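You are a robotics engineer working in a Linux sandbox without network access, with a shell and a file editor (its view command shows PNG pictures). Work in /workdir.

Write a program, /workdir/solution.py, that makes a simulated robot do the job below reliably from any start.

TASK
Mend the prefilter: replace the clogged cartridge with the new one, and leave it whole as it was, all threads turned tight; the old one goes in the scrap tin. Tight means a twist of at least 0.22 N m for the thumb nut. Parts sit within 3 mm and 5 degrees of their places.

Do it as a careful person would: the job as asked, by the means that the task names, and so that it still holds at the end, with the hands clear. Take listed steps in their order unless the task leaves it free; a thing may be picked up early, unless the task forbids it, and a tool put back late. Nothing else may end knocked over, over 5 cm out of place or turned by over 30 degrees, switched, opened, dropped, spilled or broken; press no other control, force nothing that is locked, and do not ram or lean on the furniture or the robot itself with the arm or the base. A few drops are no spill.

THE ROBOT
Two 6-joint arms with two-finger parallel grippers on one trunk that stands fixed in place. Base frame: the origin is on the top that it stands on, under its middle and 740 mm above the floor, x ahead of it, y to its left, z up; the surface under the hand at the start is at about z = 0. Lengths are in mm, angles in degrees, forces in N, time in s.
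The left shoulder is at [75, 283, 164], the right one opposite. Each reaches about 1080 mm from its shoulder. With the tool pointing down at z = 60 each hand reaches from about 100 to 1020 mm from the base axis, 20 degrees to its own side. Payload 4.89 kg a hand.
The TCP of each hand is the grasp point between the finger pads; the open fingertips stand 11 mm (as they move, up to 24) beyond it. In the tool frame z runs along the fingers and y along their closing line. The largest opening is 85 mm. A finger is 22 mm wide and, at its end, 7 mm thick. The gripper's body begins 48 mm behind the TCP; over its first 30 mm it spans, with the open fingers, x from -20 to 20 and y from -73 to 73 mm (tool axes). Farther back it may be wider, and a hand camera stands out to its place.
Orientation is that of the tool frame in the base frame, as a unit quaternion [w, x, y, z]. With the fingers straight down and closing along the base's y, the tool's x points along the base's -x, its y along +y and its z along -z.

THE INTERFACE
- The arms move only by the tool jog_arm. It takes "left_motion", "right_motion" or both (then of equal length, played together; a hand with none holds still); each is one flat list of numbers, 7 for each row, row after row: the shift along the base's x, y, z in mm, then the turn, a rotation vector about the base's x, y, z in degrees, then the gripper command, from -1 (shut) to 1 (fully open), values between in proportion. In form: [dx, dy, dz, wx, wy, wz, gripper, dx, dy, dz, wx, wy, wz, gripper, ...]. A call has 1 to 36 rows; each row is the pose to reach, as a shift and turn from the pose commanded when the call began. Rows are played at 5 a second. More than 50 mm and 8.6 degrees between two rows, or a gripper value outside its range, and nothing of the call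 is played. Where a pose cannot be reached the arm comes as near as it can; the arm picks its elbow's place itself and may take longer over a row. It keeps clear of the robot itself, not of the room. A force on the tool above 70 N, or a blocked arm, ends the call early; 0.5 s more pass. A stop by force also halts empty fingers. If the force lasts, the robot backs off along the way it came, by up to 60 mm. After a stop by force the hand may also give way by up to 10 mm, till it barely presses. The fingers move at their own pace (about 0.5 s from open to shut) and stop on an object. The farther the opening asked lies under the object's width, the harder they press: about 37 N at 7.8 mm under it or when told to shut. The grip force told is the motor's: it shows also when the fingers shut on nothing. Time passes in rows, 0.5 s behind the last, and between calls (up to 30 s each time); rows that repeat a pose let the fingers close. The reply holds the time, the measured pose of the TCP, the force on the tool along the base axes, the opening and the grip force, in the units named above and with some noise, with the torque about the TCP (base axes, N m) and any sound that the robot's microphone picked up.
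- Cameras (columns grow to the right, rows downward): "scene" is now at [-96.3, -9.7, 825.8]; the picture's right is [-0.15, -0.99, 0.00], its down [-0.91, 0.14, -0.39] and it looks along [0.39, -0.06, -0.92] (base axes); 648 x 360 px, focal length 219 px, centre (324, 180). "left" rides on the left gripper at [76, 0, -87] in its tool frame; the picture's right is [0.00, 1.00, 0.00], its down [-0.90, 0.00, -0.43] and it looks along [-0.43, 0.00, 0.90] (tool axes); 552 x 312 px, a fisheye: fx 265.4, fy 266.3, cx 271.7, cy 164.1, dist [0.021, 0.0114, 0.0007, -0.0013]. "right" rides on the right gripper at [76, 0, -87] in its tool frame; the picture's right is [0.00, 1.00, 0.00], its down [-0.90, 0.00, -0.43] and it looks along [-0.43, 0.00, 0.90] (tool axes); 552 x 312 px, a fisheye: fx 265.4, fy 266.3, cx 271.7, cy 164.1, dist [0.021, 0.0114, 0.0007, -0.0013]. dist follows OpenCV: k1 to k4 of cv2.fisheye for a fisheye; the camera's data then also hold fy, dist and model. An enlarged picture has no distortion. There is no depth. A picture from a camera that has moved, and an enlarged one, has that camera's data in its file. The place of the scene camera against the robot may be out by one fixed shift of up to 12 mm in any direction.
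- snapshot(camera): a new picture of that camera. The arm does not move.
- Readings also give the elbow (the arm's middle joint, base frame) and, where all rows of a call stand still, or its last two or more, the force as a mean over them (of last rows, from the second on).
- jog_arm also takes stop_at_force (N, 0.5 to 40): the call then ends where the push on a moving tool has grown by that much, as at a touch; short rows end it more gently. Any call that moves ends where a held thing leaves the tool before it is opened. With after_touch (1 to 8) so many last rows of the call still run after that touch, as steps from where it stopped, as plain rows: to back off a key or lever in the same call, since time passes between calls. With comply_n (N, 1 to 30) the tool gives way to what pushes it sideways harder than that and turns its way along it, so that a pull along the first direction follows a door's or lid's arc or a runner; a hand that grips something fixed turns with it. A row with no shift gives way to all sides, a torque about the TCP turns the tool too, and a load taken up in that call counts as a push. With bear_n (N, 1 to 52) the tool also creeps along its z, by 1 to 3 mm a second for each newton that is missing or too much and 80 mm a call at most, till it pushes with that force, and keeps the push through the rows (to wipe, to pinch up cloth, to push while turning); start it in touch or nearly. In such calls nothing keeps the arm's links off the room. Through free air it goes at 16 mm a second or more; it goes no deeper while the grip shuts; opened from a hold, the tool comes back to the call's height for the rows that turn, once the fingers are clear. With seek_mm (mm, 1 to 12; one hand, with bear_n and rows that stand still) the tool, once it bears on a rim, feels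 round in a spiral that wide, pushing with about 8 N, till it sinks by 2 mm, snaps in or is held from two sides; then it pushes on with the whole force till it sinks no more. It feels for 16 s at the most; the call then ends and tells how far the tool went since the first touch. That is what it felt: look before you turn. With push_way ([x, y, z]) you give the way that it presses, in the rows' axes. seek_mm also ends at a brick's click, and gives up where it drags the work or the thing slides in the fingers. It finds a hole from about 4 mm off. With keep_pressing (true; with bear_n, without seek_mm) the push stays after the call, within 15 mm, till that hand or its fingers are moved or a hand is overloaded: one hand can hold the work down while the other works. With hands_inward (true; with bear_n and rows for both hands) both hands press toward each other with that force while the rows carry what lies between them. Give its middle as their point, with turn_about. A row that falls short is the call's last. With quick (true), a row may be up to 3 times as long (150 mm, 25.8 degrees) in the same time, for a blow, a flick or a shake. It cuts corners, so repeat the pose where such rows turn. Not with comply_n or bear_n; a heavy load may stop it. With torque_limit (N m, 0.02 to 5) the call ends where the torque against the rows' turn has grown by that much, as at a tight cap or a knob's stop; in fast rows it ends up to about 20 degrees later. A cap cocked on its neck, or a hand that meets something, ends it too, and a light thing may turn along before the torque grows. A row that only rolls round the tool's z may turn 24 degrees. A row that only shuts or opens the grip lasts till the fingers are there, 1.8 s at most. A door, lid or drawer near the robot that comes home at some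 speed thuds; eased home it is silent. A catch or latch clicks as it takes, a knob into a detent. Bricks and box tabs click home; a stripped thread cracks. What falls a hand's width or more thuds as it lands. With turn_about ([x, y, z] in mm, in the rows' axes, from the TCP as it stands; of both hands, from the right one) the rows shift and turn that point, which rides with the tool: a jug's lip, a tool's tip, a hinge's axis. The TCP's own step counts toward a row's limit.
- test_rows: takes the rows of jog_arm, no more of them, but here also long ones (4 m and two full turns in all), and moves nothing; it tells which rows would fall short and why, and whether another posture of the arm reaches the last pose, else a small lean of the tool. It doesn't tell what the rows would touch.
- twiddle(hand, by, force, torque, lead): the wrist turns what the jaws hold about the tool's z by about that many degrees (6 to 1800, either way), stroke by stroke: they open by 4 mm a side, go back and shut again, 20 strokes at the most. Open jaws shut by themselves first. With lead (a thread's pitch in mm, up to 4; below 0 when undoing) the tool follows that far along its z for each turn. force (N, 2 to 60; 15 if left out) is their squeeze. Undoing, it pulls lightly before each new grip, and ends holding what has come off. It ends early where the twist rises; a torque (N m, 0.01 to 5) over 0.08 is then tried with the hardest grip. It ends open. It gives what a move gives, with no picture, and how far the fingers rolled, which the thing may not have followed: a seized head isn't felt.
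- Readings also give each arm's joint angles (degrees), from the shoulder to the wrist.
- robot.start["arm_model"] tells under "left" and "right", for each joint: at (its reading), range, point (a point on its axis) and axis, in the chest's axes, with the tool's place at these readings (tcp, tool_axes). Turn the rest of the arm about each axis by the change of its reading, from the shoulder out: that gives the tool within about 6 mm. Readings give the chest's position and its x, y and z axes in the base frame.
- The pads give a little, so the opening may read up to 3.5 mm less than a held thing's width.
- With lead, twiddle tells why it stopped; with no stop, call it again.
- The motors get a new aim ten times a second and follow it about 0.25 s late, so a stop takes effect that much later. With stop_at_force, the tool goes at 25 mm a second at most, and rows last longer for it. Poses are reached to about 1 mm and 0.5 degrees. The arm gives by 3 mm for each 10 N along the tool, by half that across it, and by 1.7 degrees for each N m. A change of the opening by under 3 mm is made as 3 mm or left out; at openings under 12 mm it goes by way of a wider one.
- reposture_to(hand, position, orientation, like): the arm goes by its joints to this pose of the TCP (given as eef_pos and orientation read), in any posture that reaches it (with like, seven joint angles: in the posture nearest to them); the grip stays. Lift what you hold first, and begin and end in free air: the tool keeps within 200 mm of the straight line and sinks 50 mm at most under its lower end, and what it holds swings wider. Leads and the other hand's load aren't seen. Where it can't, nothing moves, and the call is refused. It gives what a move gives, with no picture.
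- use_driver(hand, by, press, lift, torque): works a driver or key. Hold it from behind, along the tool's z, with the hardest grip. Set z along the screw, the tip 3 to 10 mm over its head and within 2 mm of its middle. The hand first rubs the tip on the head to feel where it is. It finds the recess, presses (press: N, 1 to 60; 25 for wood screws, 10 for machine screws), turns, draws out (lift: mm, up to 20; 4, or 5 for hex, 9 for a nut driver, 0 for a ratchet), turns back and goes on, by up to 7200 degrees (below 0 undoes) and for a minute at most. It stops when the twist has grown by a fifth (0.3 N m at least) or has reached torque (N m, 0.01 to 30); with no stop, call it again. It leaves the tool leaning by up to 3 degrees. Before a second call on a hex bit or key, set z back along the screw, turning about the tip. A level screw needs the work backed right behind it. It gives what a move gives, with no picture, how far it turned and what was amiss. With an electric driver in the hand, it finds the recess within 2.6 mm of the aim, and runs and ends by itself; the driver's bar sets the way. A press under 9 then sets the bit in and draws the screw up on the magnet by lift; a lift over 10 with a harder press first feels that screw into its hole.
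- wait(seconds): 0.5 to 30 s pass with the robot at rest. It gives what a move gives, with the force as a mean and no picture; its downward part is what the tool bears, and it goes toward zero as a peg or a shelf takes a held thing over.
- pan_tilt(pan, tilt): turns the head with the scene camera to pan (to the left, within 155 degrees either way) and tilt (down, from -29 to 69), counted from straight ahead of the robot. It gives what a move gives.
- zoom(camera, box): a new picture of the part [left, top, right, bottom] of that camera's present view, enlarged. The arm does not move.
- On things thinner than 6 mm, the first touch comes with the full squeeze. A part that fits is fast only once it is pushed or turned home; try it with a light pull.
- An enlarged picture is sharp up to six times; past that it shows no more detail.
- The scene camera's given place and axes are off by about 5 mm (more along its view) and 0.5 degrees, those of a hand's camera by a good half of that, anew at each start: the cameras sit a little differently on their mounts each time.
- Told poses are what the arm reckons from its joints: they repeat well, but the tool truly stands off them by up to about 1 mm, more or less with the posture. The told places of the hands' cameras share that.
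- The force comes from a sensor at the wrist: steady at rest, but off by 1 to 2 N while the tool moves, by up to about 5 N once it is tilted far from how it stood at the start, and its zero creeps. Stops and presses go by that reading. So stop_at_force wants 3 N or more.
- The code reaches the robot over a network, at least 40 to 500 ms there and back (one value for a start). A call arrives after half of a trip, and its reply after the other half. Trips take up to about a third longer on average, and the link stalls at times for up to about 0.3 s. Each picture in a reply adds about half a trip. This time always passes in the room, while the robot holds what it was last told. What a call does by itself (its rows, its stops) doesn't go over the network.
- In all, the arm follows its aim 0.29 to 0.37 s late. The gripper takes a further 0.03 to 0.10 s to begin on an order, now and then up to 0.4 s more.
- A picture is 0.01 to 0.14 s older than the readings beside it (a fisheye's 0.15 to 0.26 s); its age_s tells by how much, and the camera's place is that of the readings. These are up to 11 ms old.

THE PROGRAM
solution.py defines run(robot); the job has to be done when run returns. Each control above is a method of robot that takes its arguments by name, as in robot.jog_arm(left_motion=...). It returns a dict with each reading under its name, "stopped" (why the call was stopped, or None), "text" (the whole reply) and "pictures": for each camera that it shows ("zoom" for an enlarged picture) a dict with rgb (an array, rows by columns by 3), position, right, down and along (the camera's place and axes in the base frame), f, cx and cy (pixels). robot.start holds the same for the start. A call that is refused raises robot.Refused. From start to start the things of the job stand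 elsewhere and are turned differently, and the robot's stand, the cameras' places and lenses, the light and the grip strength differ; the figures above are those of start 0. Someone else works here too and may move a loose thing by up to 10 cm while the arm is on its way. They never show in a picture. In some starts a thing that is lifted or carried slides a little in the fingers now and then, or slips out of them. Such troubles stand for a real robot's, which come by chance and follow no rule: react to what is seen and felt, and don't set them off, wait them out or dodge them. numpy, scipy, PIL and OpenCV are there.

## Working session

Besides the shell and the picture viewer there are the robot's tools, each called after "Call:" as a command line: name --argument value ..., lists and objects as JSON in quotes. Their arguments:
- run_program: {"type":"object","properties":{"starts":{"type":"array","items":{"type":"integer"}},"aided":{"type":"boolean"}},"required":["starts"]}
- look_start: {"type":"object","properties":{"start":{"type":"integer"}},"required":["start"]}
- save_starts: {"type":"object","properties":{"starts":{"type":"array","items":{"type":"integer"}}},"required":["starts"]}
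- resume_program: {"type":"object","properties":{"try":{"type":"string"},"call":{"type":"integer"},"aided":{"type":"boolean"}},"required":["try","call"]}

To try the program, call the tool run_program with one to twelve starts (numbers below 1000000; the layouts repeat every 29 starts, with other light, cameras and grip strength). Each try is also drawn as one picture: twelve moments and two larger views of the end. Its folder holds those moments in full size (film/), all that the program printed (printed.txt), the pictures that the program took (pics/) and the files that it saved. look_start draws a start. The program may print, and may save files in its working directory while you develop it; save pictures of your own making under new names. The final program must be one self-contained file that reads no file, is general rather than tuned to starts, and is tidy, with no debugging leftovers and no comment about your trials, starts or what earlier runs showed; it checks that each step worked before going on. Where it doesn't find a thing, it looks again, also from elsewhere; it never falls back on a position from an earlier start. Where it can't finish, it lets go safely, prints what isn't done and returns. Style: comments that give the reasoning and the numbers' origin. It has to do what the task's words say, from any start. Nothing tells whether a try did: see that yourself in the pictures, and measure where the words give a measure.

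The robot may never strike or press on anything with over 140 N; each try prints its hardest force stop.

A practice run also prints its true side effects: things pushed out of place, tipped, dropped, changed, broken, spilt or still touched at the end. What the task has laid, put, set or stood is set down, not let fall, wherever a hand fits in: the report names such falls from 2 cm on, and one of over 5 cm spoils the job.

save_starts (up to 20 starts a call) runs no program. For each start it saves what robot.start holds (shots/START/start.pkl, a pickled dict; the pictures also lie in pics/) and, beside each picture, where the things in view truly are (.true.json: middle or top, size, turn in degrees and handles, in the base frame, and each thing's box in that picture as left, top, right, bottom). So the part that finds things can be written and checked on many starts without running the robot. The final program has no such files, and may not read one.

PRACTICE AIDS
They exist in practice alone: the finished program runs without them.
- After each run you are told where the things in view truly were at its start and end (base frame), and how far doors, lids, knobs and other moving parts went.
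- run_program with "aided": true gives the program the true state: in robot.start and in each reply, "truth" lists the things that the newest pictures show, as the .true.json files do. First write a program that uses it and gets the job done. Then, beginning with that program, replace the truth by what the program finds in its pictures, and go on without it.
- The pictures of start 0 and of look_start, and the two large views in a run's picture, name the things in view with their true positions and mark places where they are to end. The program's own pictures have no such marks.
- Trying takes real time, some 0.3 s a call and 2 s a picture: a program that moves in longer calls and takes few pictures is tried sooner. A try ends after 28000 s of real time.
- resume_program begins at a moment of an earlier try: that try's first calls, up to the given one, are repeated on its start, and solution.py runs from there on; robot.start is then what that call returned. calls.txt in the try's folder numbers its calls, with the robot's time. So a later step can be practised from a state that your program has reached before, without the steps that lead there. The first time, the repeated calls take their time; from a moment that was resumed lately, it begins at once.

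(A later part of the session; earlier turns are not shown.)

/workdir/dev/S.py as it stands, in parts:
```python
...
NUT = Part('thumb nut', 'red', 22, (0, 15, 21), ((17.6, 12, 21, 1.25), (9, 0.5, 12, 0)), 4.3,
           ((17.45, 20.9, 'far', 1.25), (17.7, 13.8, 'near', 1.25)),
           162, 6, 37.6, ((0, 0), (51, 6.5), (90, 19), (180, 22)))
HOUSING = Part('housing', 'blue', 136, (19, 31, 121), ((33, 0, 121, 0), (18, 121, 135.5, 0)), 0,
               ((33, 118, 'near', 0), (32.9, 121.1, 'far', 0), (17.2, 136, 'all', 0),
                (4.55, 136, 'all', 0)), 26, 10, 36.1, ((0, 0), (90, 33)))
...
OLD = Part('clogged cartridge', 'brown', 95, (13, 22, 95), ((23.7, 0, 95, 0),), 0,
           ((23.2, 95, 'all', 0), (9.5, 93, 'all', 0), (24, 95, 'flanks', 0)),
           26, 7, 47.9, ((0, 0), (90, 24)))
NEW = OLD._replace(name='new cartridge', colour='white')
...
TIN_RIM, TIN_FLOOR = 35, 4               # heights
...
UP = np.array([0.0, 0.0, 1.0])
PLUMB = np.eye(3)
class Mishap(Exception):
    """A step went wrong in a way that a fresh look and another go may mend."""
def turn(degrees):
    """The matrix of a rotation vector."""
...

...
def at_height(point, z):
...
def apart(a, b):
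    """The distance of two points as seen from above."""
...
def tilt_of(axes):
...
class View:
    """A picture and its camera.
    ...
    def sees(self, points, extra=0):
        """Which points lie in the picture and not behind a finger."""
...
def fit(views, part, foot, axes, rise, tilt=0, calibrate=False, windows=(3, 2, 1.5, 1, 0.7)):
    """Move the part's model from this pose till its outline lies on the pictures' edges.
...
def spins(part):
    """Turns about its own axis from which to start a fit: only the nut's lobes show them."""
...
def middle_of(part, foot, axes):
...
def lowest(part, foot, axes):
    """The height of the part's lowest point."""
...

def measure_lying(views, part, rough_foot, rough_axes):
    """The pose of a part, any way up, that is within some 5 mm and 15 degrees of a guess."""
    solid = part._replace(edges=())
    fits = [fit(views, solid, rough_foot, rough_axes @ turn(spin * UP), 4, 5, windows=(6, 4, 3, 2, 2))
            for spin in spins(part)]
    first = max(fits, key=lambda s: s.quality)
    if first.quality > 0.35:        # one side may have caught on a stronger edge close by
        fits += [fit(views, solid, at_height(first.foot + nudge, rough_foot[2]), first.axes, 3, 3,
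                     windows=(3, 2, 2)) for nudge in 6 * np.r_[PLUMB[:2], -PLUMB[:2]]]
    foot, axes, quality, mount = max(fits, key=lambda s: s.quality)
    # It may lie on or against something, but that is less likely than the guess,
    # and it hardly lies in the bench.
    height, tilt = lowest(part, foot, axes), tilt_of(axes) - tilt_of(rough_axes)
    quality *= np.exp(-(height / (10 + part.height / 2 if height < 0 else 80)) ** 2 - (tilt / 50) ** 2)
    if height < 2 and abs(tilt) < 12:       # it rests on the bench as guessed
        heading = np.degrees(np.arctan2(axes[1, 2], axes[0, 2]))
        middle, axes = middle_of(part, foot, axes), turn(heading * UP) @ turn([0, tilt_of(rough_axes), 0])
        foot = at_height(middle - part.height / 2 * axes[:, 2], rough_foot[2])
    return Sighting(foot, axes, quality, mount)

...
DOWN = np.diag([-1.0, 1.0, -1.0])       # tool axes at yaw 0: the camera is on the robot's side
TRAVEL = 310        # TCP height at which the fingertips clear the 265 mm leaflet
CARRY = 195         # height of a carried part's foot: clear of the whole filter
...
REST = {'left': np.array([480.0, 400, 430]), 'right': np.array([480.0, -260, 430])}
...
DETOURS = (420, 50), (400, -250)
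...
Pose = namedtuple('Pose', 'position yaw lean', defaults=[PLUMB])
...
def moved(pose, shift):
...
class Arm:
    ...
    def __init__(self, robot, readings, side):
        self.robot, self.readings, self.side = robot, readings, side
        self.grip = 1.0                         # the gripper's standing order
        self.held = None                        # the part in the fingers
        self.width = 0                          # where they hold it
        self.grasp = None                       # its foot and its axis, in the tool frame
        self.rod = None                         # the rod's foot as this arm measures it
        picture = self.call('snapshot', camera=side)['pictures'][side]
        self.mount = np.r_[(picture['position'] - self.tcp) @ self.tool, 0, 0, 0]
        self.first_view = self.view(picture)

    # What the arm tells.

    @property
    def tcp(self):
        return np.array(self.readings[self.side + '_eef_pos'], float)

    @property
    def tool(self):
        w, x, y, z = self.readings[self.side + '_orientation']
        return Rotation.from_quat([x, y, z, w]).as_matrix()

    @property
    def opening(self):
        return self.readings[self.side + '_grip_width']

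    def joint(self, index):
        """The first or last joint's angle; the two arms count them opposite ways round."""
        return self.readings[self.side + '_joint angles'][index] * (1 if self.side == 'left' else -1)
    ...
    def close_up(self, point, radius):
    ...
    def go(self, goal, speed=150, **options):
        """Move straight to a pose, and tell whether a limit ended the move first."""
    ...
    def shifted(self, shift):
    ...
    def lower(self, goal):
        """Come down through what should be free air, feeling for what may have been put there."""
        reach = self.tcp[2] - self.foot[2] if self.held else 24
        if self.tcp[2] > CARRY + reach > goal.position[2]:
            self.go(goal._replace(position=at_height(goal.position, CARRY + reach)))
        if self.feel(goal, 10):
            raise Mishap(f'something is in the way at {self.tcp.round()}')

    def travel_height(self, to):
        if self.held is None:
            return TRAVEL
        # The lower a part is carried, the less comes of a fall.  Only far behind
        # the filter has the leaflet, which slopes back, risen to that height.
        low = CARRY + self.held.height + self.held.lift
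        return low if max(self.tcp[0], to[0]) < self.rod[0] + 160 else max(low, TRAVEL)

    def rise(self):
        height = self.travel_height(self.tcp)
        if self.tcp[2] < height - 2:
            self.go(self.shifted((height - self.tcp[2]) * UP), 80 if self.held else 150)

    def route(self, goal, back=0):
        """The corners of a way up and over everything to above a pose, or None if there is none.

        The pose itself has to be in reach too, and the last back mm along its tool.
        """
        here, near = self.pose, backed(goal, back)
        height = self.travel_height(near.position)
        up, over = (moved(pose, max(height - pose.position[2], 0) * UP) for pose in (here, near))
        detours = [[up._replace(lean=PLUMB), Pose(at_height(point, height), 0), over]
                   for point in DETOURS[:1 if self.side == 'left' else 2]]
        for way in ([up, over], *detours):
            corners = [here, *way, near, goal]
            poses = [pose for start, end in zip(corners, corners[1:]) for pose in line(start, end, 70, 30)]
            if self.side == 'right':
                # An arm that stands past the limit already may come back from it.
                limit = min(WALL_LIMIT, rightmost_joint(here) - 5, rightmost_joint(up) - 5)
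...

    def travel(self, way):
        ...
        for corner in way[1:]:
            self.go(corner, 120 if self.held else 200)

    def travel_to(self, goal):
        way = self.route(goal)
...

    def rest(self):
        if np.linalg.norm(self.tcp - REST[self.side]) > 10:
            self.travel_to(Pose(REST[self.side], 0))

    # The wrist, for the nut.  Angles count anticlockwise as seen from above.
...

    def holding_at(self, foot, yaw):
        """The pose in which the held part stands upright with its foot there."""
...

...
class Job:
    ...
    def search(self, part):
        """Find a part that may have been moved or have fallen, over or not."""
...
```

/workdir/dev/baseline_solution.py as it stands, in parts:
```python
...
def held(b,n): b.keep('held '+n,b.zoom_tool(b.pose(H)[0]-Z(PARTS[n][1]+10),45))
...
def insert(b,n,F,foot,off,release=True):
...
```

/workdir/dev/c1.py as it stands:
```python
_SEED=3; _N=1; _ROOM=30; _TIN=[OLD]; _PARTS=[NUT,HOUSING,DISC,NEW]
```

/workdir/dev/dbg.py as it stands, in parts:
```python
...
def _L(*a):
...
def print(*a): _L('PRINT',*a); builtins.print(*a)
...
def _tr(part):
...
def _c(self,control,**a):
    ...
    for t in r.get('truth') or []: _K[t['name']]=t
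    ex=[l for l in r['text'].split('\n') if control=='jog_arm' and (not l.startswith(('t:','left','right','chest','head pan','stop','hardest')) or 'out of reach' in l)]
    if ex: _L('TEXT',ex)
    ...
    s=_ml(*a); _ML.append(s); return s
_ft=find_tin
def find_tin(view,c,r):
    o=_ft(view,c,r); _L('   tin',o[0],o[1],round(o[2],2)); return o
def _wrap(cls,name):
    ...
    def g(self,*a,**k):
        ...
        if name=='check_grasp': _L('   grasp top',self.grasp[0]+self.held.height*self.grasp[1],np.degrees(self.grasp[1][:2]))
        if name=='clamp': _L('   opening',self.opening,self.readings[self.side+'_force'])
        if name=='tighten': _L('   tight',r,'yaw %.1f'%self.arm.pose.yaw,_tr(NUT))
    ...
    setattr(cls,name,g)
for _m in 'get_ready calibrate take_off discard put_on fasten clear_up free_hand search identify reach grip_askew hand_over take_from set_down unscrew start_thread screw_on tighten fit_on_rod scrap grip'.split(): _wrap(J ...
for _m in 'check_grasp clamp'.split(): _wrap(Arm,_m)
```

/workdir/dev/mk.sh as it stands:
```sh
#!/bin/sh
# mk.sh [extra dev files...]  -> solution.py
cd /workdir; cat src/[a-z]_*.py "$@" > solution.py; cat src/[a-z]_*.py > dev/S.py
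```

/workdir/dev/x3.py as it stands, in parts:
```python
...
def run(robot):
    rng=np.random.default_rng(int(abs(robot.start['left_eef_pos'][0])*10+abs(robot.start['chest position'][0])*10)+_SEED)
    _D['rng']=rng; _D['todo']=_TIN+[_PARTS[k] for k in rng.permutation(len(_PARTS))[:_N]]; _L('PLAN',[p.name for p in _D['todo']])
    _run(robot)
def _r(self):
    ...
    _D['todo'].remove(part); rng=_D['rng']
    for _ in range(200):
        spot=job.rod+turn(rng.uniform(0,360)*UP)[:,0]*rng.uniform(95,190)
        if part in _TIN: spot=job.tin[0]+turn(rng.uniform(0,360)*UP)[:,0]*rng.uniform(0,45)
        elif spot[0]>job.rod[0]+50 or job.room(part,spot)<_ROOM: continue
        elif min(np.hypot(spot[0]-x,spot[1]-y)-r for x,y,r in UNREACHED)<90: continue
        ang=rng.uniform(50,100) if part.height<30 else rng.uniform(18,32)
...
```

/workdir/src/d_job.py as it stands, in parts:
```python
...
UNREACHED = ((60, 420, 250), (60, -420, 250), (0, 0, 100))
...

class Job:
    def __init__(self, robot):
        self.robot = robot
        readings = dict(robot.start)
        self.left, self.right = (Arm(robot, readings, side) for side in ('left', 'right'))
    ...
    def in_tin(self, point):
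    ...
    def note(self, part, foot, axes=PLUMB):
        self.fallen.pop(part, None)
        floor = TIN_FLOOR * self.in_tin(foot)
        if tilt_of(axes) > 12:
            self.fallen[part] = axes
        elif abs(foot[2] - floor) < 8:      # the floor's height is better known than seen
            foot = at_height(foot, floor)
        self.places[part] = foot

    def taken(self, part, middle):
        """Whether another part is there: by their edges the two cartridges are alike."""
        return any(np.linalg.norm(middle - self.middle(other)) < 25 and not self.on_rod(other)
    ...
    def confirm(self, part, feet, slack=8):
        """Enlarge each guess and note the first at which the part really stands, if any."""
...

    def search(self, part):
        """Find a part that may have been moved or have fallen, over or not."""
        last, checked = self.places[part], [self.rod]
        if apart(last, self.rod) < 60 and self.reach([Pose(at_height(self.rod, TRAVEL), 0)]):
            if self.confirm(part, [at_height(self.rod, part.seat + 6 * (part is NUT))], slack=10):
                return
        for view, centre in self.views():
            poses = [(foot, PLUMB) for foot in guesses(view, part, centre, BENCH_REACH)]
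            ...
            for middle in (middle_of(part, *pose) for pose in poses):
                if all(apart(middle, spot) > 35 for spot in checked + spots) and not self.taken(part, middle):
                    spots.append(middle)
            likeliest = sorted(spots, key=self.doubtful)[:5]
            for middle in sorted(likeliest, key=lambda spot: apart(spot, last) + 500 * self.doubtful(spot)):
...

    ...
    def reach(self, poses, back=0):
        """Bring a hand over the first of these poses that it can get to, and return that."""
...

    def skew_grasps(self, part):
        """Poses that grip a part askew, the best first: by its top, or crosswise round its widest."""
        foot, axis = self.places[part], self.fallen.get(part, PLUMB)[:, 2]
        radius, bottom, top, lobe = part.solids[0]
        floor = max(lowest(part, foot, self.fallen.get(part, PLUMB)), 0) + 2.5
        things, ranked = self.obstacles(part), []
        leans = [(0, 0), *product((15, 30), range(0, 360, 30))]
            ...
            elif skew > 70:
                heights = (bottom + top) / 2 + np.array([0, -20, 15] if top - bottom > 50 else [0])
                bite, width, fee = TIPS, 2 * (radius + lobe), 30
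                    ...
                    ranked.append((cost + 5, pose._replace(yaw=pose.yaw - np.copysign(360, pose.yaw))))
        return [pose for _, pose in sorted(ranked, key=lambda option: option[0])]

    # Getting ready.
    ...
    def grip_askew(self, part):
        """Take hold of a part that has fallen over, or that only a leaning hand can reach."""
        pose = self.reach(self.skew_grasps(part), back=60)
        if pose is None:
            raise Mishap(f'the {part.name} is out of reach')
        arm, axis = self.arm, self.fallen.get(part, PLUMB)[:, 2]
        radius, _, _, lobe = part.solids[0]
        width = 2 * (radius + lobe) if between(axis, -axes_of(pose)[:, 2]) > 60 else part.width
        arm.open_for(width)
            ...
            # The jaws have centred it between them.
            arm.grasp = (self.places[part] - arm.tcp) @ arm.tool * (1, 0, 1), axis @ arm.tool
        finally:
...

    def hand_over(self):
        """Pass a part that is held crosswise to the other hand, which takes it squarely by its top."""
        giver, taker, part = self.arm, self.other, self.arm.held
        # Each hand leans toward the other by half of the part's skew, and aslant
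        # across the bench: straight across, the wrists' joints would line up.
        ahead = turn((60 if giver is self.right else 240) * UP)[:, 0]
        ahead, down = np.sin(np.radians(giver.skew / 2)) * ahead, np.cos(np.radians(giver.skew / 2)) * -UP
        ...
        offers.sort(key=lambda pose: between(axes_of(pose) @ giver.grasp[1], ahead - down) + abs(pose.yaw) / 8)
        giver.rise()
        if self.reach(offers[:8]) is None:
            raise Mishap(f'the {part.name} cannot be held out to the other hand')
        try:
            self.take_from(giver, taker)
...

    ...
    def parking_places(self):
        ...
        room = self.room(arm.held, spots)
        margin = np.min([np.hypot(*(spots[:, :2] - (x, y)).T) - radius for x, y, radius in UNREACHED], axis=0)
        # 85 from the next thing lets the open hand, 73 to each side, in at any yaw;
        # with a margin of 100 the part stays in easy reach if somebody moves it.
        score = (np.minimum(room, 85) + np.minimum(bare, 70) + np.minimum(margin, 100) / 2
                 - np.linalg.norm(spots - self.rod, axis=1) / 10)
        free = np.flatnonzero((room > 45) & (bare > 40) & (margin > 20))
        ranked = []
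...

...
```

```bash
cd /workdir && cat > dev/picat.py <<'E'
import json,glob,re,numpy as np,cv2
def zooms(run):
    out=[]
    for f in glob.glob(f'/workdir/runs/{run}/pics/*_zoom.json'):
        d=json.load(open(f)); d['n']=int(re.search(r'(\d+)_zoom',f)[1]); d['file']=f[:-4]+'png'; out.append(d)
    return sorted(out,key=lambda d:d['n'])
def load(d):
    d=dict(d); d['rgb']=cv2.imread(d['file'])[:,:,::-1]; return d
E
python - <<'E'
from dev.picat import *
ims=[]
for run in ('029_start2','029_start4','029_start5','029_start7'):
    Z=[d for d in zooms(run) if 245<d['position'][2]<262]   # hover over the seated cartridge
    print(run,[(d['n'],np.round(d['position']).tolist()) for d in Z][:5])
    ims.append(cv2.resize(cv2.imread(Z[-1]['file']),(300,300)) if run!='029_start2' or True else 0)
    ims.append(cv2.resize(cv2.imread(Z[1 if len(Z)>1 else 0]['file']),(300,300)))
cv2.imwrite('/tmp/a.png',np.vstack([np.hstack(ims[0::2]),np.hstack(ims[1::2])]))
E
```

```text
029_start2 [(264, [263.0, 69.0, 254.0]), (455, [264.0, 70.0, 252.0])]
029_start4 [(255, [265.0, 72.0, 254.0]), (495, [264.0, 71.0, 252.0])]
029_start5 [(254, [263.0, 119.0, 254.0]), (358, [264.0, 120.0, 251.0])]
029_start7 [(271, [213.0, 121.0, 254.0]), (495, [216.0, 121.0, 260.0])]
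```

View /tmp/a.png

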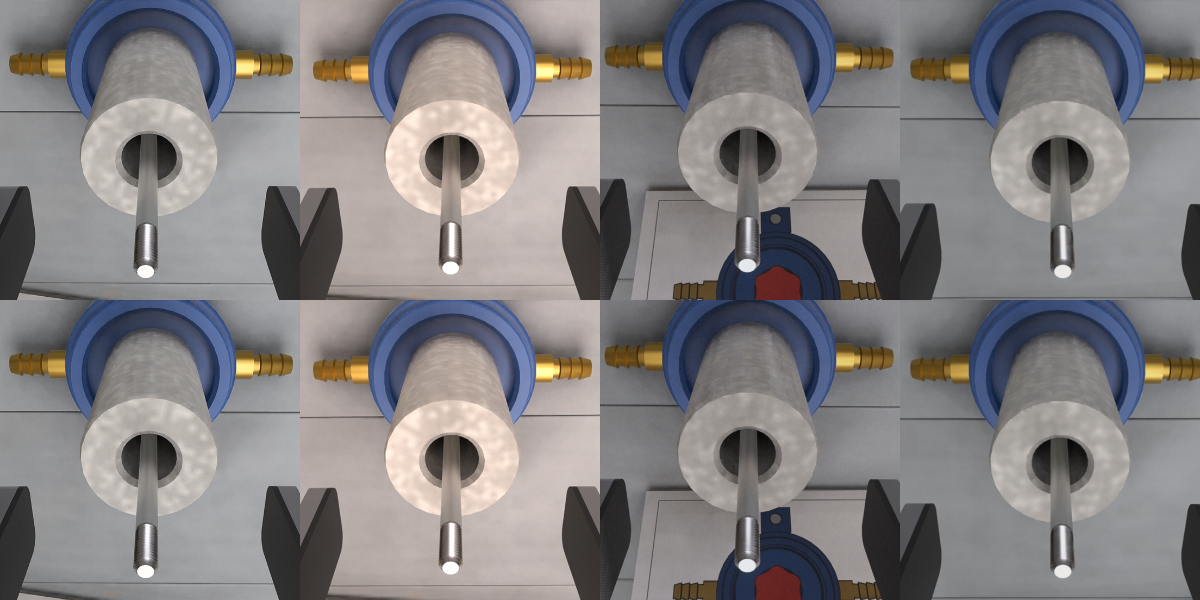

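```bash
cd /workdir && cat > /tmp/t23.py <<'E'
import sys,time; sys.path.insert(0,'/workdir')
from dev.S import *
from dev.picat import *
np.set_printoptions(precision=1,suppress=True)
Z=[d for d in zooms('030_start9') if 390<d['position'][2]<405 and d['n']>170]
rod=np.array([339.5,19.8,0])
def ok(v): return v.sees(rod+np.array([[0,0,190.],[35,35,170],[-35,-35,170],[35,-35,170],[-35,35,170]])).all()
V=[(d['n'],View(load(d),None,np.zeros(6))) for d in Z]
print([(n,np.round(v.picture['position'][:2]).tolist(),bool(ok(v))) for n,v in V][:14])
V=[(n,v) for n,v in V if ok(v)]
ims=[]
for (n,a),(m,b) in zip(V[:6],V[1:7]):
    t=time.time(); res=[]
    for h in (0,14,28):
      for tl in [(0,0)]+[(8,bb) for bb in range(0,360,90)]:
        ax=turn(tl[0]*turn(tl[1]*UP)[:,0]); f=at_height(rod,HOUSING.seat+h+60)-60*ax[:,2]
        s=fit([a,b],HOUSING,f,ax,6,4,windows=(6,4,3,2,1.5)); res.append((round(s.quality,2),h,tl,middle_of(HOUSING,s.foot,s.axes),round(tilt_of(s.axes))))
    res.sort(key=lambda r:-r[0]); print(n,m,res[:3],round(time.time()-t,1))
cv2.imwrite('/tmp/a.png',np.hstack([cv2.resize(v.picture['rgb'][:,:,::-1],(350,350)) for n,v in V[:3]]))
E
python /tmp/t23.py | sed 's/np.float..//g; s/array//g'
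```

```text
[(208, [261.0, 20.0], True), (216, [312.0, 25.0], True), (219, [389.0, 102.0], True), (222, [204.0, 13.0], False), (225, [279.0, 89.0], False), (229, [360.0, -50.0], False), (232, [436.0, 26.0], False), (245, [270.0, -180.0], False), (257, [448.0, -5.0], False), (260, [349.0, 66.0], False), (263, [424.0, 142.0], False), (270, [177.0, -30.0], False), (274, [254.0, 46.0], False), (277, [588.0, 61.0], False)]
208 216 [(0.96, 0, (8, 180), ([335.4,  20.1, 126. ]), 9), (0.96, 14, (8, 180), ([335.5,  20.1, 126. ]), 9), (0.96, 28, (8, 180), ([335.4,  20.1, 126. ]), 9)] 0.7
216 219 [(0.36, 14, (8, 180), ([339.4,  24.5, 112.9]), 6), (0.35, 28, (8, 180), ([340.3,  24.3, 113.6]), 7), (0.25, 0, (8, 180), ([344.3,  26.2, 101.5]), 7)] 0.8
219 300 [(0.49, 28, (8, 180), ([335. ,  24.3, 120.1]), 6), (0.34, 14, (8, 180), ([338.7,  27.1, 112.2]), 5), (0.24, 0, (8, 180), ([350.3,  28.2,  93.7]), 12)] 0.7
300 347 [(0.54, 28, (8, 180), ([340.1,  23.3, 116.4]), 9), (0.52, 14, (8, 180), ([340.8,  22.9, 115.5]), 9), (0.36, 0, (8, 180), ([351.6,  17.8, 110.2]), 18)] 0.7
347 357 [(0.8, 0, (8, 180), ([338.8,  23.7, 118.4]), 9), (0.8, 14, (8, 180), ([338.8,  23.7, 118.4]), 9), (0.8, 28, (8, 180), ([338.8,  23.7, 118.4]), 9)] 0.7
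```

View /tmp/a.png

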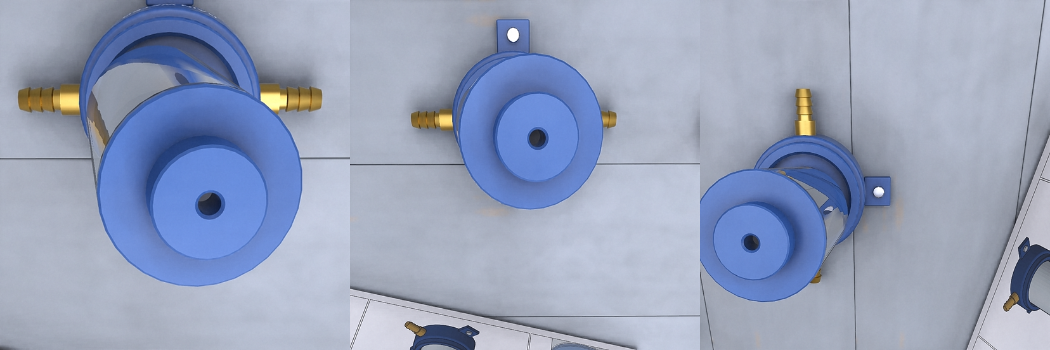

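```bash
cd /workdir && python - <<'E'
from dev.sub import *
# --- vision
sub(B,'''    if first.quality > 0.35:        # one side may have caught on a stronger edge close by
        fits += [fit(views, solid, at_height(first.foot + nudge, rough_foot[2]), first.axes, 3, 3,
                     windows=(3, 2, 2)) for nudge in 6 * np.r_[PLUMB[:2], -PLUMB[:2]]]
''','''    if 0.35 < first.quality < 0.75:
        # One side may have caught on a stronger edge close by, or one end be propped up.
        starts = [(at_height(first.foot + nudge, rough_foot[2]), first.axes)
                  for nudge in 6 * np.r_[PLUMB[:2], -PLUMB[:2]]]
        middle = at_height(middle_of(part, first.foot, first.axes), middle_of(part, rough_foot, rough_axes)[2])
        for axes in (rough_axes @ turn([0, angle, 0]) for angle in (-20, 20)):
            starts.append((middle + part.height / 6 * UP - part.height / 2 * axes[:, 2], axes))
        fits += [fit(views, solid, *start, 3, 3, windows=(4, 3, 2, 2)) for start in starts]
''')
sub(B,'''def measure_lying(views''','''def best_fit(views, part, starts):
    """The best fit from these poses, one of which is within some 5 mm and 8 degrees of the part's."""
    return max((fit(views, part, foot, axes @ turn(spin * UP), 4, 5, windows=(6, 4, 3, 2, 2))
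                for foot, axes in starts for spin in spins(part)), key=lambda s: s.quality)


def measure_lying(views''')
sub(B,'''    fits = [fit(views, solid, rough_foot, rough_axes @ turn(spin * UP), 4, 5, windows=(6, 4, 3, 2, 2))
            for spin in spins(part)]
    first = max(fits, key=lambda s: s.quality)
''','''    first = best_fit(views, solid, [(rough_foot, rough_axes)])
    fits = [first]
''')
# --- arm
sub(C,'''        self.rod = None                         # the rod's foot as this arm measures it
''','''        self.rod = None                         # the rod's foot as this arm measures it
        self.trail = []                         # the corners of its ways since it last rested
''')
sub(C,'''        height = self.travel_height(near.position)
        up, over = (moved(pose, max(height - pose.position[2], 0) * UP) for pose in (here, near))
        detours = [[up._replace(lean=PLUMB), Pose(at_height(point, height), 0), over]
                   for point in DETOURS[:1 if self.side == 'left' else 2]]
        for way in ([up, over], *detours):
''','''        up, over = (self.raised(pose, near.position) for pose in (here, near))
        detours = [[self.raised(here, point)._replace(lean=PLUMB),
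                    self.raised(Pose(at_height(point, 0), 0), near.position), over]
                   for point in DETOURS[:1 if self.side == 'left' else 2]]
        for way in ([up, over], *detours):
''')
sub(C,'''    def travel_height(self, to):
        if self.held is None:
            return TRAVEL
        # The lower a part is carried, the less comes of a fall.  Only far behind
        # the filter has the leaflet, which slopes back, risen to that height.
        low = CARRY + self.held.height + self.held.lift
        return low if max(self.tcp[0], to[0]) < self.rod[0] + 160 else max(low, TRAVEL)

    def rise(self):
        height = self.travel_height(self.tcp)
        if self.tcp[2] < height - 2:
            self.go(self.shifted((height - self.tcp[2]) * UP), 80 if self.held else 150)
''','''    def raised(self, pose, to):
        """The pose, no lower than the hand has to be on its way to that point."""
        height = TRAVEL
        if self.held:
            # The lower a part is carried, the less comes of a fall.  Only far behind
            # the filter has the leaflet, which slopes back, risen to that height.
            low = CARRY + self.held.height + self.held.lift
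            height = low if max(self.tcp[0], to[0]) < self.rod[0] + 190 else max(low, TRAVEL)
        return moved(pose, max(height - pose.position[2], 0) * UP)

    def rise(self):
        self.travel([self.raised(self.pose, self.tcp)])
''')
sub(C,'''            self.go(corner, 120 if self.held else 200)
''','''            self.go(corner, 120 if self.held else 200)
        self.trail += way
''')
sub(C,'''    def rest(self):
        if np.linalg.norm(self.tcp - REST[self.side]) > 10:
            self.travel_to(Pose(REST[self.side], 0))
''','''    def way_home(self):
        """A way to the rest.  Where there is none, the hand first goes back the way it came."""
        while (way := self.route(Pose(REST[self.side], 0))) is None:
            if not self.trail:
                raise Mishap(f'the {self.side} arm has no way back')
            self.go(self.trail.pop(), 80)
        return way

    def rest(self):
        if np.linalg.norm(self.tcp - REST[self.side]) > 10:
            self.travel(self.way_home())
            self.trail = []
''')
sub(C,'''    def holding_at(self''','''    def check_swivel(self):
        """The same for a part that is held crosswise, which may have swivelled between the pads."""
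        part, foot, axes = self.held, self.foot, self.part_axes
        view = self.close_up(middle_of(part, foot, axes), part.height / 2 + 30)
        swivels = [turn(angle * self.tool[:, 1]) for angle in (0, -12, 12, -24, 24)]
        seen = best_fit([view], part._replace(edges=()),
                        [(self.tcp + swivel @ (foot - self.tcp), swivel @ axes) for swivel in swivels])
        if seen.quality > 0.55:
            self.grasp = (seen.foot - self.tcp) @ self.tool, seen.axes[:, 2] @ self.tool

    def holding_at(self''')
# --- job
sub(D,'''        floor = TIN_FLOOR * self.in_tin(foot)
        if tilt_of(axes) > 12:
            self.fallen[part] = axes
        elif abs(foot[2] - floor) < 8:      # the floor's height is better known than seen
            foot = at_height(foot, floor)
        self.places[part] = foot
''','''        floor = TIN_FLOOR * self.in_tin(foot)
        if tilt_of(axes) > 5:
            self.fallen[part] = axes
        else:
            foot = foot + part.height * (axes[:, 2] - UP)       # it is gripped by its top
            if abs(foot[2] - floor) < 8:                        # better known than seen
                foot = at_height(foot, floor)
        self.places[part] = foot
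''')
sub(D,'''    def search(self, part):
        """Find a part that may have been moved or have fallen, over or not."""
        last, checked = self.places[part], [self.rod]
        if apart(last, self.rod) < 60 and self.reach([Pose(at_height(self.rod, TRAVEL), 0)]):
            if self.confirm(part, [at_height(self.rod, part.seat + 6 * (part is NUT))], slack=10):
                return
''','''    def look_on_rod(self, part):
        """Note the part's pose if it has slid back to its seat, or hangs askew on its way there."""
        seat, views = at_height(self.rod, part.seat), []
        for yaw in (0, -90):
            if not self.reach([Pose(at_height(self.rod, TRAVEL), yaw)]):
                return False
            if not views and self.confirm(part, [seat + 6 * (part is NUT) * UP], slack=10):
                return True
            views.append(self.arm.close_up(seat + (part.height + 10) * UP, 65))
        # A housing whose hole has missed the rod stands 27 mm high on the rod's tip.
        tilts = [PLUMB] + [turn(8 * turn(bearing * UP)[:, 0]) for bearing in range(0, 360, 60)]
        seen = best_fit(views, part, [(seat + rise * UP, axes) for rise in (6, 26) for axes in tilts])
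        if seen.quality > 0.6:
            self.note(part, seen.foot, seen.axes)
        return seen.quality > 0.6

    def search(self, part):
        """Find a part that may have been moved or have fallen, over or not."""
        last, checked = self.places[part], [self.rod]
        if apart(last, self.rod) < 60 and self.look_on_rod(part):
            return
''')
sub(D,'''                if all(apart(middle, spot) > 35 for spot in checked + spots) and not self.taken(part, middle):
                    spots.append(middle)
''','''                fresh = all(apart(middle, spot) > 35 for spot in checked + spots)
                # Deep in there, no lean would reach it; it is rather the robot itself that shows.
                if fresh and margin(middle) > -80 and not self.taken(part, middle):
                    spots.append(middle)
''')
sub(D,'''        margin = np.min([np.hypot(*(spots[:, :2] - (x, y)).T) - radius for x, y, radius in UNREACHED], axis=0)
''','')
sub(D,'np.minimum(margin, 100) / 2','np.minimum(margin(spots), 100) / 2')
sub(D,'(margin > 20)','(margin(spots) > 20)')
sub(D,'''

class Job:
''','''

def margin(spots):
    """How far each spot is from what an upright hand cannot reach."""
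    return np.min([np.hypot(*(spots[..., :2] - (x, y)).T) - radius for x, y, radius in UNREACHED], axis=0)


class Job:
''')
sub(D,'''    def skew_grasps(self, part):
        """Poses that grip a part askew, the best first: by its top, or crosswise round its widest."""
        foot, axis = self.places[part], self.fallen.get(part, PLUMB)[:, 2]
        radius, bottom, top, lobe = part.solids[0]
        floor = max(lowest(part, foot, self.fallen.get(part, PLUMB)), 0) + 2.5
''','''    def skew_grasps(self, part, foot, own_axes):
        """Poses that grip a part askew, each after its cost: by its top, or crosswise round its widest."""
        axis, (radius, bottom, top, lobe) = own_axes[:, 2], part.solids[0]
        floor = max(lowest(part, foot, own_axes), 0) + 2.5
''')
sub(D,'''np.array([0, -20, 15] if top - bottom > 50 else [0])''','''np.array([0, -15, -30] if top - bottom > 50 else [0])''')
sub(D,'''        return [pose for _, pose in sorted(ranked, key=lambda option: option[0])]
''','''        return ranked
''')
sub(D,'''        pose = self.reach(self.skew_grasps(part), back=60)
        if pose is None:
            raise Mishap(f'the {part.name} is out of reach')
        arm, axis = self.arm, self.fallen.get(part, PLUMB)[:, 2]
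        radius, _, _, lobe = part.solids[0]
''','''        foot, axes = self.places[part], self.fallen.get(part, PLUMB)
        senses = [(foot, axes)]
        if part in (OLD, NEW) and tilt_of(axes) > 45:       # a cartridge's two ends are alike
            senses.append((foot + part.height * axes[:, 2], axes @ DOWN))
        options = sorted(((cost, pose, sense) for sense in senses
                          for cost, pose in self.skew_grasps(part, *sense)), key=lambda option: option[0])
        pose = self.reach([option[1] for option in options], back=60)
        if pose is None:
            raise Mishap(f'the {part.name} is out of reach')
        foot, axes = next(sense for _, own, sense in options if own is pose)
        arm, axis, (radius, _, _, lobe) = self.arm, axes[:, 2], part.solids[0]
''')
sub(D,'''(self.places[part] - arm.tcp) @ arm.tool * (1, 0, 1)''','''(foot - arm.tcp) @ arm.tool * (1, 0, 1)''')
sub(D,'''        giver, taker, part = self.arm, self.other, self.arm.held
''','''        giver, taker, part = self.arm, self.other, self.arm.held
        giver.rise()
        giver.check_swivel()
''')
sub(D,'''        giver.rise()
        if self.reach(offers[:8]) is None:
            raise Mishap(f'the {part.name} cannot be held out to the other hand')
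''','''        giver.way_home()
        if self.reach(offers[:8]) is None:
            raise Mishap(f'the {part.name} cannot be held out to the other hand')
        giver.check_swivel()
''')
sub('dev/dbg.py',"or 'out of reach' in l)","or 'out of reach' in l or 'short' in l or 'would' in l)")
sub('dev/dbg.py',"for _m in 'check_grasp clamp'","for _m in 'check_grasp check_swivel clamp'")
sub('dev/dbg.py',"        if name=='clamp':","        if name=='check_swivel': _L('   swivel mid',middle_of(self.held,self.foot,self.part_axes),'tilt %.0f skew %.0f q %.2f'%(tilt_of(self.part_axes),self.skew,_BF[0].quality),_tr(self.held))\n        if name=='look_on_rod': _L('   on rod',r,self.places[a[0]],_BF[0] and (_BF[0].quality,tilt_of(_BF[0].axes)),_tr(a[0]))\n        if name=='clamp':")
sub('dev/dbg.py',"_ft=find_tin\n","_bf=best_fit; _BF=[None]\ndef best_fit(*a):\n    _BF[0]=_bf(*a); return _BF[0]\n_ft=find_tin\n")
sub('dev/dbg.py',"free_hand search identify","free_hand search look_on_rod identify")
E
grep -n "travel_height" src/*.py dev/x3.py; sed -n '/def hand_over/,/def take_from/p' src/d_job.py
```

```text
    def hand_over(self):
        """Pass a part that is held crosswise to the other hand, which takes it squarely by its top."""
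        giver, taker, part = self.arm, self.other, self.arm.held
        giver.rise()
        giver.check_swivel()
        # Each hand leans toward the other by half of the part's skew, and aslant
        # across the bench: straight across, the wrists' joints would line up.
        ahead = turn((60 if giver is self.right else 240) * UP)[:, 0]
        ahead, down = np.sin(np.radians(giver.skew / 2)) * ahead, np.cos(np.radians(giver.skew / 2)) * -UP
        offers = [pointing(MEETING, yaw, ahead + down) for yaw in range(-210, 211, 15)]
        offers.sort(key=lambda pose: between(axes_of(pose) @ giver.grasp[1], ahead - down) + abs(pose.yaw) / 8)
        giver.way_home()
        if self.reach(offers[:8]) is None:
            raise Mishap(f'the {part.name} cannot be held out to the other hand')
        giver.check_swivel()
        try:
            self.take_from(giver, taker)
            giver.open_for(giver.width)
            self.arm = taker
        finally:
            idle = self.other
            idle.open_for(giver.width if idle is giver else part.width)
            if np.linalg.norm(idle.tcp - MEETING) < 200:
                idle.go(backed(idle.pose, 70), 60)
            idle.rest()

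    def take_from(self, giver, taker):
```

```bash
cd /workdir && python - <<'E'
from dev.sub import *
sub(C,'''        reach = self.tcp[2] - self.foot[2] if self.held else 24
        if self.tcp[2] > CARRY + reach > goal.position[2]:
            self.go(goal._replace(position=at_height(goal.position, CARRY + reach)))
''','''        if self.tcp[2] > CARRY + self.hang > goal.position[2]:
            self.go(goal._replace(position=at_height(goal.position, CARRY + self.hang)))
''')
sub(C,'''            low = CARRY + self.held.height + self.held.lift
''','''            low = CARRY + self.hang
''')
sub(C,'''    @property
    def slipped(self):
''','''    @property
    def hang(self):
        """How far the fingertips or what they hold reach down from the TCP."""
        return max(24, self.tcp[2] - lowest(self.held, self.foot, self.part_axes)) if self.held else 24

    @property
    def slipped(self):
''')
sub('dev/x3.py',"""    for _ in range(200):
""","""    for _ in range(200):
        if part in _ROD:
            spot=job.rod+turn(rng.uniform(0,360)*UP)[:,0]*rng.uniform(2,5); ang=0
            z=self.tcp[2]-(rng.uniform(25,60) if part is HOUSING else 12); goal=Pose(at_height(spot,z),self.pose.yaw); way=self.route(goal); break
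""")
sub('dev/x3.py',"_D['todo']=_TIN+","_D['todo']=_TIN+[_ROD[k] for k in rng.permutation(len(_ROD))[:_NR]]+")
E
echo '_SEED=4; _N=1; _NR=2; _ROOM=30; _TIN=[]; _ROD=[HOUSING,NUT,DISC]; _PARTS=[OLD,NEW]' > dev/c1.py && dev/mk.sh dev/dbg.py dev/x3.py dev/c1.py; python -c "import dev.S"
```

```text
(no output)
```

Call:
run_program --starts '[9,19,20,22,23,24]' --aided true

```text
start 9: the program ran to its end; ended at 993 s after 632 calls; force stops 0; side effects: none; picture: runs/031_start9/film.png
truly, at the start (base frame, mm): new cartridge middle [168.0, -100.0, 48.0], turned 63.0 degrees; sealing disc middle [340.0, 20.0, 130.0], turned -90.0 degrees; filter housing middle [340.0, 20.0, 94.0], turned -90.0 degrees; thumb nut middle [340.0, 20.0, 173.0], turned -90.0 degrees; clogged cartridge middle [340.0, 20.0, 74.0], turned -90.0 degrees; scrap top [330.0, -291.0, 4.0], turned -115.0 degrees; leaflet middle [595.0, -87.0, 133.0], turned -104.0 degrees; scrap tin middle [330.0, -291.0, 18.0], turned -115.0 degrees
truly, at the end (base frame, mm): 
Mishap: the housing slipped out of the fingers.
Mishap: dropped on purpose.
Mishap: the jaws shut to 33.1 mm, which is not the housing.
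Mishap: the jaws shut to 33.1 mm, which is not the housing.
Mishap: dropped on purpose.
Mishap: dropped on purpose.
Mishap: the jaws shut to 33.1 mm, which is not the housing.
Mishap: the clogged cartridge slipped out of the fingers.
The prefilter is mended.

start 19: the program ran to its end; ended at 923 s after 566 calls; force stops 0; side effects: none; picture: runs/031_start19/film.png
truly, at the start (base frame, mm): new cartridge middle [448.0, 181.0, 48.0], turned -123.0 degrees; sealing disc middle [340.0, 120.0, 130.0], turned -90.0 degrees; filter housing middle [340.0, 120.0, 94.0], turned -90.0 degrees; thumb nut middle [340.0, 120.0, 173.0], turned -90.0 degrees; clogged cartridge middle [340.0, 120.0, 74.0], turned -90.0 degrees; scrap top [319.0, -145.0, 4.0], turned -100.0 degrees; leaflet middle [671.0, 64.0, 133.0], turned -88.0 degrees
truly, at the end (base frame, mm): new cartridge middle [340.0, 119.0, 74.0], turned -123.0 degrees; sealing disc middle [340.0, 120.0, 130.0], turned -67.0 degrees; filter housing middle [339.0, 120.0, 94.0], turned -48.0 degrees; thumb nut middle [340.0, 120.0, 173.0], turned -38.0 degrees; clogged cartridge middle [342.0, -114.0, 52.0], turned -19.0 degrees; scrap top [319.0, -146.0, 4.0], turned -99.0 degrees
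Mishap: dropped on purpose.
Mishap: dropped on purpose.
Mishap: dropped on purpose.
The prefilter is mended.

start 20: the program ran to its end; ended at 1179 s after 672 calls; force stops 0; side effects: rf scrap tipped; picture: runs/031_start20/film.png
truly, at the start (base frame, mm): new cartridge middle [258.0, 47.0, 48.0], turned 116.0 degrees; sealing disc middle [340.0, 120.0, 130.0], turned -90.0 degrees; filter housing middle [340.0, 120.0, 94.0], turned -90.0 degrees; thumb nut middle [340.0, 120.0, 173.0], turned -90.0 degrees; clogged cartridge middle [340.0, 120.0, 74.0], turned -90.0 degrees; scrap top [428.0, -68.0, 4.0], turned -62.0 degrees; scrap tin middle [428.0, -68.0, 18.0], turned -62.0 degrees; leaflet middle [682.0, 201.0, 133.0], turned -89.0 degrees
truly, at the end (base frame, mm): new cartridge middle [340.0, 120.0, 74.0], turned 102.0 degrees; sealing disc middle [340.0, 120.0, 130.0], turned -67.0 degrees; filter housing middle [339.0, 120.0, 94.0], turned -113.0 degrees; thumb nut middle [340.0, 120.0, 173.0], turned -37.0 degrees; clogged cartridge middle [410.0, 270.0, 48.0], turned 15.0 degrees; scrap top [523.0, -236.0, 60.0], turned 103.0 degrees; scrap tin middle [536.0, -233.0, 60.0], turned 103.0 degrees; leaflet middle [682.0, 201.0, 133.0], turned -89.0 degrees
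Mishap: dropped on purpose.
Mishap: dropped on purpose.
Mishap: dropped on purpose.
Mishap: the jaws shut to 50.5 mm, which is not the clogged cartridge.
Mishap: the fingers met something beside the clogged cartridge.
Mishap: the tin is not where it was.
Mishap: the scrap tin is nowhere to be seen.
Mishap: the scrap tin is nowhere to be seen.
Mishap: the scrap tin is nowhere to be seen.
Not done: leave the clogged cartridge in the scrap tin.

start 22: the program ran to its end; ended at 432 s after 235 calls; force stops 0; side effects: none; picture: runs/031_start22/film.png
truly, at the start (base frame, mm): new cartridge middle [265.0, -74.0, 48.0], turned 55.0 degrees; sealing disc middle [290.0, 120.0, 130.0], turned -90.0 degrees; filter housing middle [290.0, 120.0, 94.0], turned -90.0 degrees; thumb nut middle [290.0, 120.0, 173.0], turned -90.0 degrees; clogged cartridge middle [290.0, 120.0, 74.0], turned -90.0 degrees; scrap top [368.0, -228.0, 4.0], turned -93.0 degrees; leaflet middle [521.0, 272.0, 133.0], turned -82.0 degrees; scrap tin middle [368.0, -228.0, 18.0], turned -93.0 degrees
truly, at the end (base frame, mm): new cartridge middle [265.0, -74.0, 48.0], turned 55.0 degrees; sealing disc middle [290.0, 120.0, 130.0], turned -90.0 degrees; filter housing middle [290.0, 120.0, 94.0], turned -90.0 degrees; thumb nut middle [165.0, 383.0, 11.0], turned 173.0 degrees; clogged cartridge middle [290.0, 120.0, 74.0], turned -90.0 degrees; scrap top [368.0, -228.0, 4.0], turned -93.0 degrees; leaflet middle [521.0, 272.0, 133.0], turned -82.0 degrees; scrap tin middle [368.0, -228.0, 18.0], turned -93.0 degrees
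Mishap: dropped on purpose.
Mishap: the thumb nut is nowhere to be seen.
Mishap: something is in the way at [290. 124. 168.].
Mishap: something is in the way at [291. 124. 168.].
Mishap: something is in the way at [290. 124. 168.].
Mishap: something is in the way at [290. 124. 168.].
Not done: unscrew the thumb nut; take off the housing; take off the sealing disc; take out the clogged cartridge; fit the new cartridge; fit the sealing disc; fit the housing; screw the thumb nut tight; leave the clogged cartridge in the scrap tin.

start 23: the program ran to its end; ended at 1343 s after 737 calls; force stops 0; side effects: none; picture: runs/031_start23/film.png
truly, at the start (base frame, mm): new cartridge middle [232.0, -25.0, 48.0], turned 103.0 degrees; sealing disc middle [340.0, 120.0, 130.0], turned -90.0 degrees; filter housing middle [340.0, 120.0, 94.0], turned -90.0 degrees; thumb nut middle [340.0, 120.0, 173.0], turned -90.0 degrees; clogged cartridge middle [340.0, 120.0, 74.0], turned -90.0 degrees; scrap top [302.0, -212.0, 4.0], turned -76.0 degrees; leaflet middle [569.0, 20.0, 133.0], turned -81.0 degrees
truly, at the end (base frame, mm): new cartridge middle [340.0, 119.0, 74.0], turned 152.0 degrees; sealing disc middle [340.0, 120.0, 130.0], turned -86.0 degrees; filter housing middle [340.0, 120.0, 94.0], turned -168.0 degrees; thumb nut middle [340.0, 120.0, 173.0], turned -87.0 degrees; clogged cartridge middle [298.0, -212.0, 52.0], turned -90.0 degrees; scrap top [302.0, -212.0, 4.0], turned -76.0 degrees
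Mishap: dropped on purpose.
Mishap: dropped on purpose.
Mishap: dropped on purpose.
The prefilter is mended.

start 24: the program ran to its end; ended at 1187 s after 614 calls; force stops 0; side effects: none; picture: runs/031_start24/film.png
truly, at the start (base frame, mm): new cartridge middle [259.0, -35.0, 48.0], turned -133.0 degrees; sealing disc middle [340.0, 70.0, 130.0], turned -90.0 degrees; filter housing middle [340.0, 70.0, 94.0], turned -90.0 degrees; thumb nut middle [340.0, 70.0, 173.0], turned -90.0 degrees; clogged cartridge middle [340.0, 70.0, 74.0], turned -90.0 degrees; scrap top [352.0, -173.0, 4.0], turned -91.0 degrees; scrap tin middle [352.0, -173.0, 18.0], turned -91.0 degrees; leaflet middle [607.0, 84.0, 133.0], turned -104.0 degrees
truly, at the end (base frame, mm): new cartridge middle [340.0, 70.0, 74.0], turned -133.0 degrees; sealing disc middle [340.0, 69.0, 130.0], turned -91.0 degrees; filter housing middle [340.0, 69.0, 94.0], turned -179.0 degrees; thumb nut middle [340.0, 70.0, 173.0], turned 80.0 degrees; clogged cartridge middle [350.0, -189.0, 52.0], turned -45.0 degrees; scrap top [352.0, -173.0, 4.0], turned -91.0 degrees; scrap tin middle [352.0, -173.0, 18.0], turned -91.0 degrees
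Mishap: dropped on purpose.
Mishap: dropped on purpose.
Mishap: dropped on purpose.
Mishap: the left arm fell short of [380. 229.  57.].
The prefilter is mended.
```

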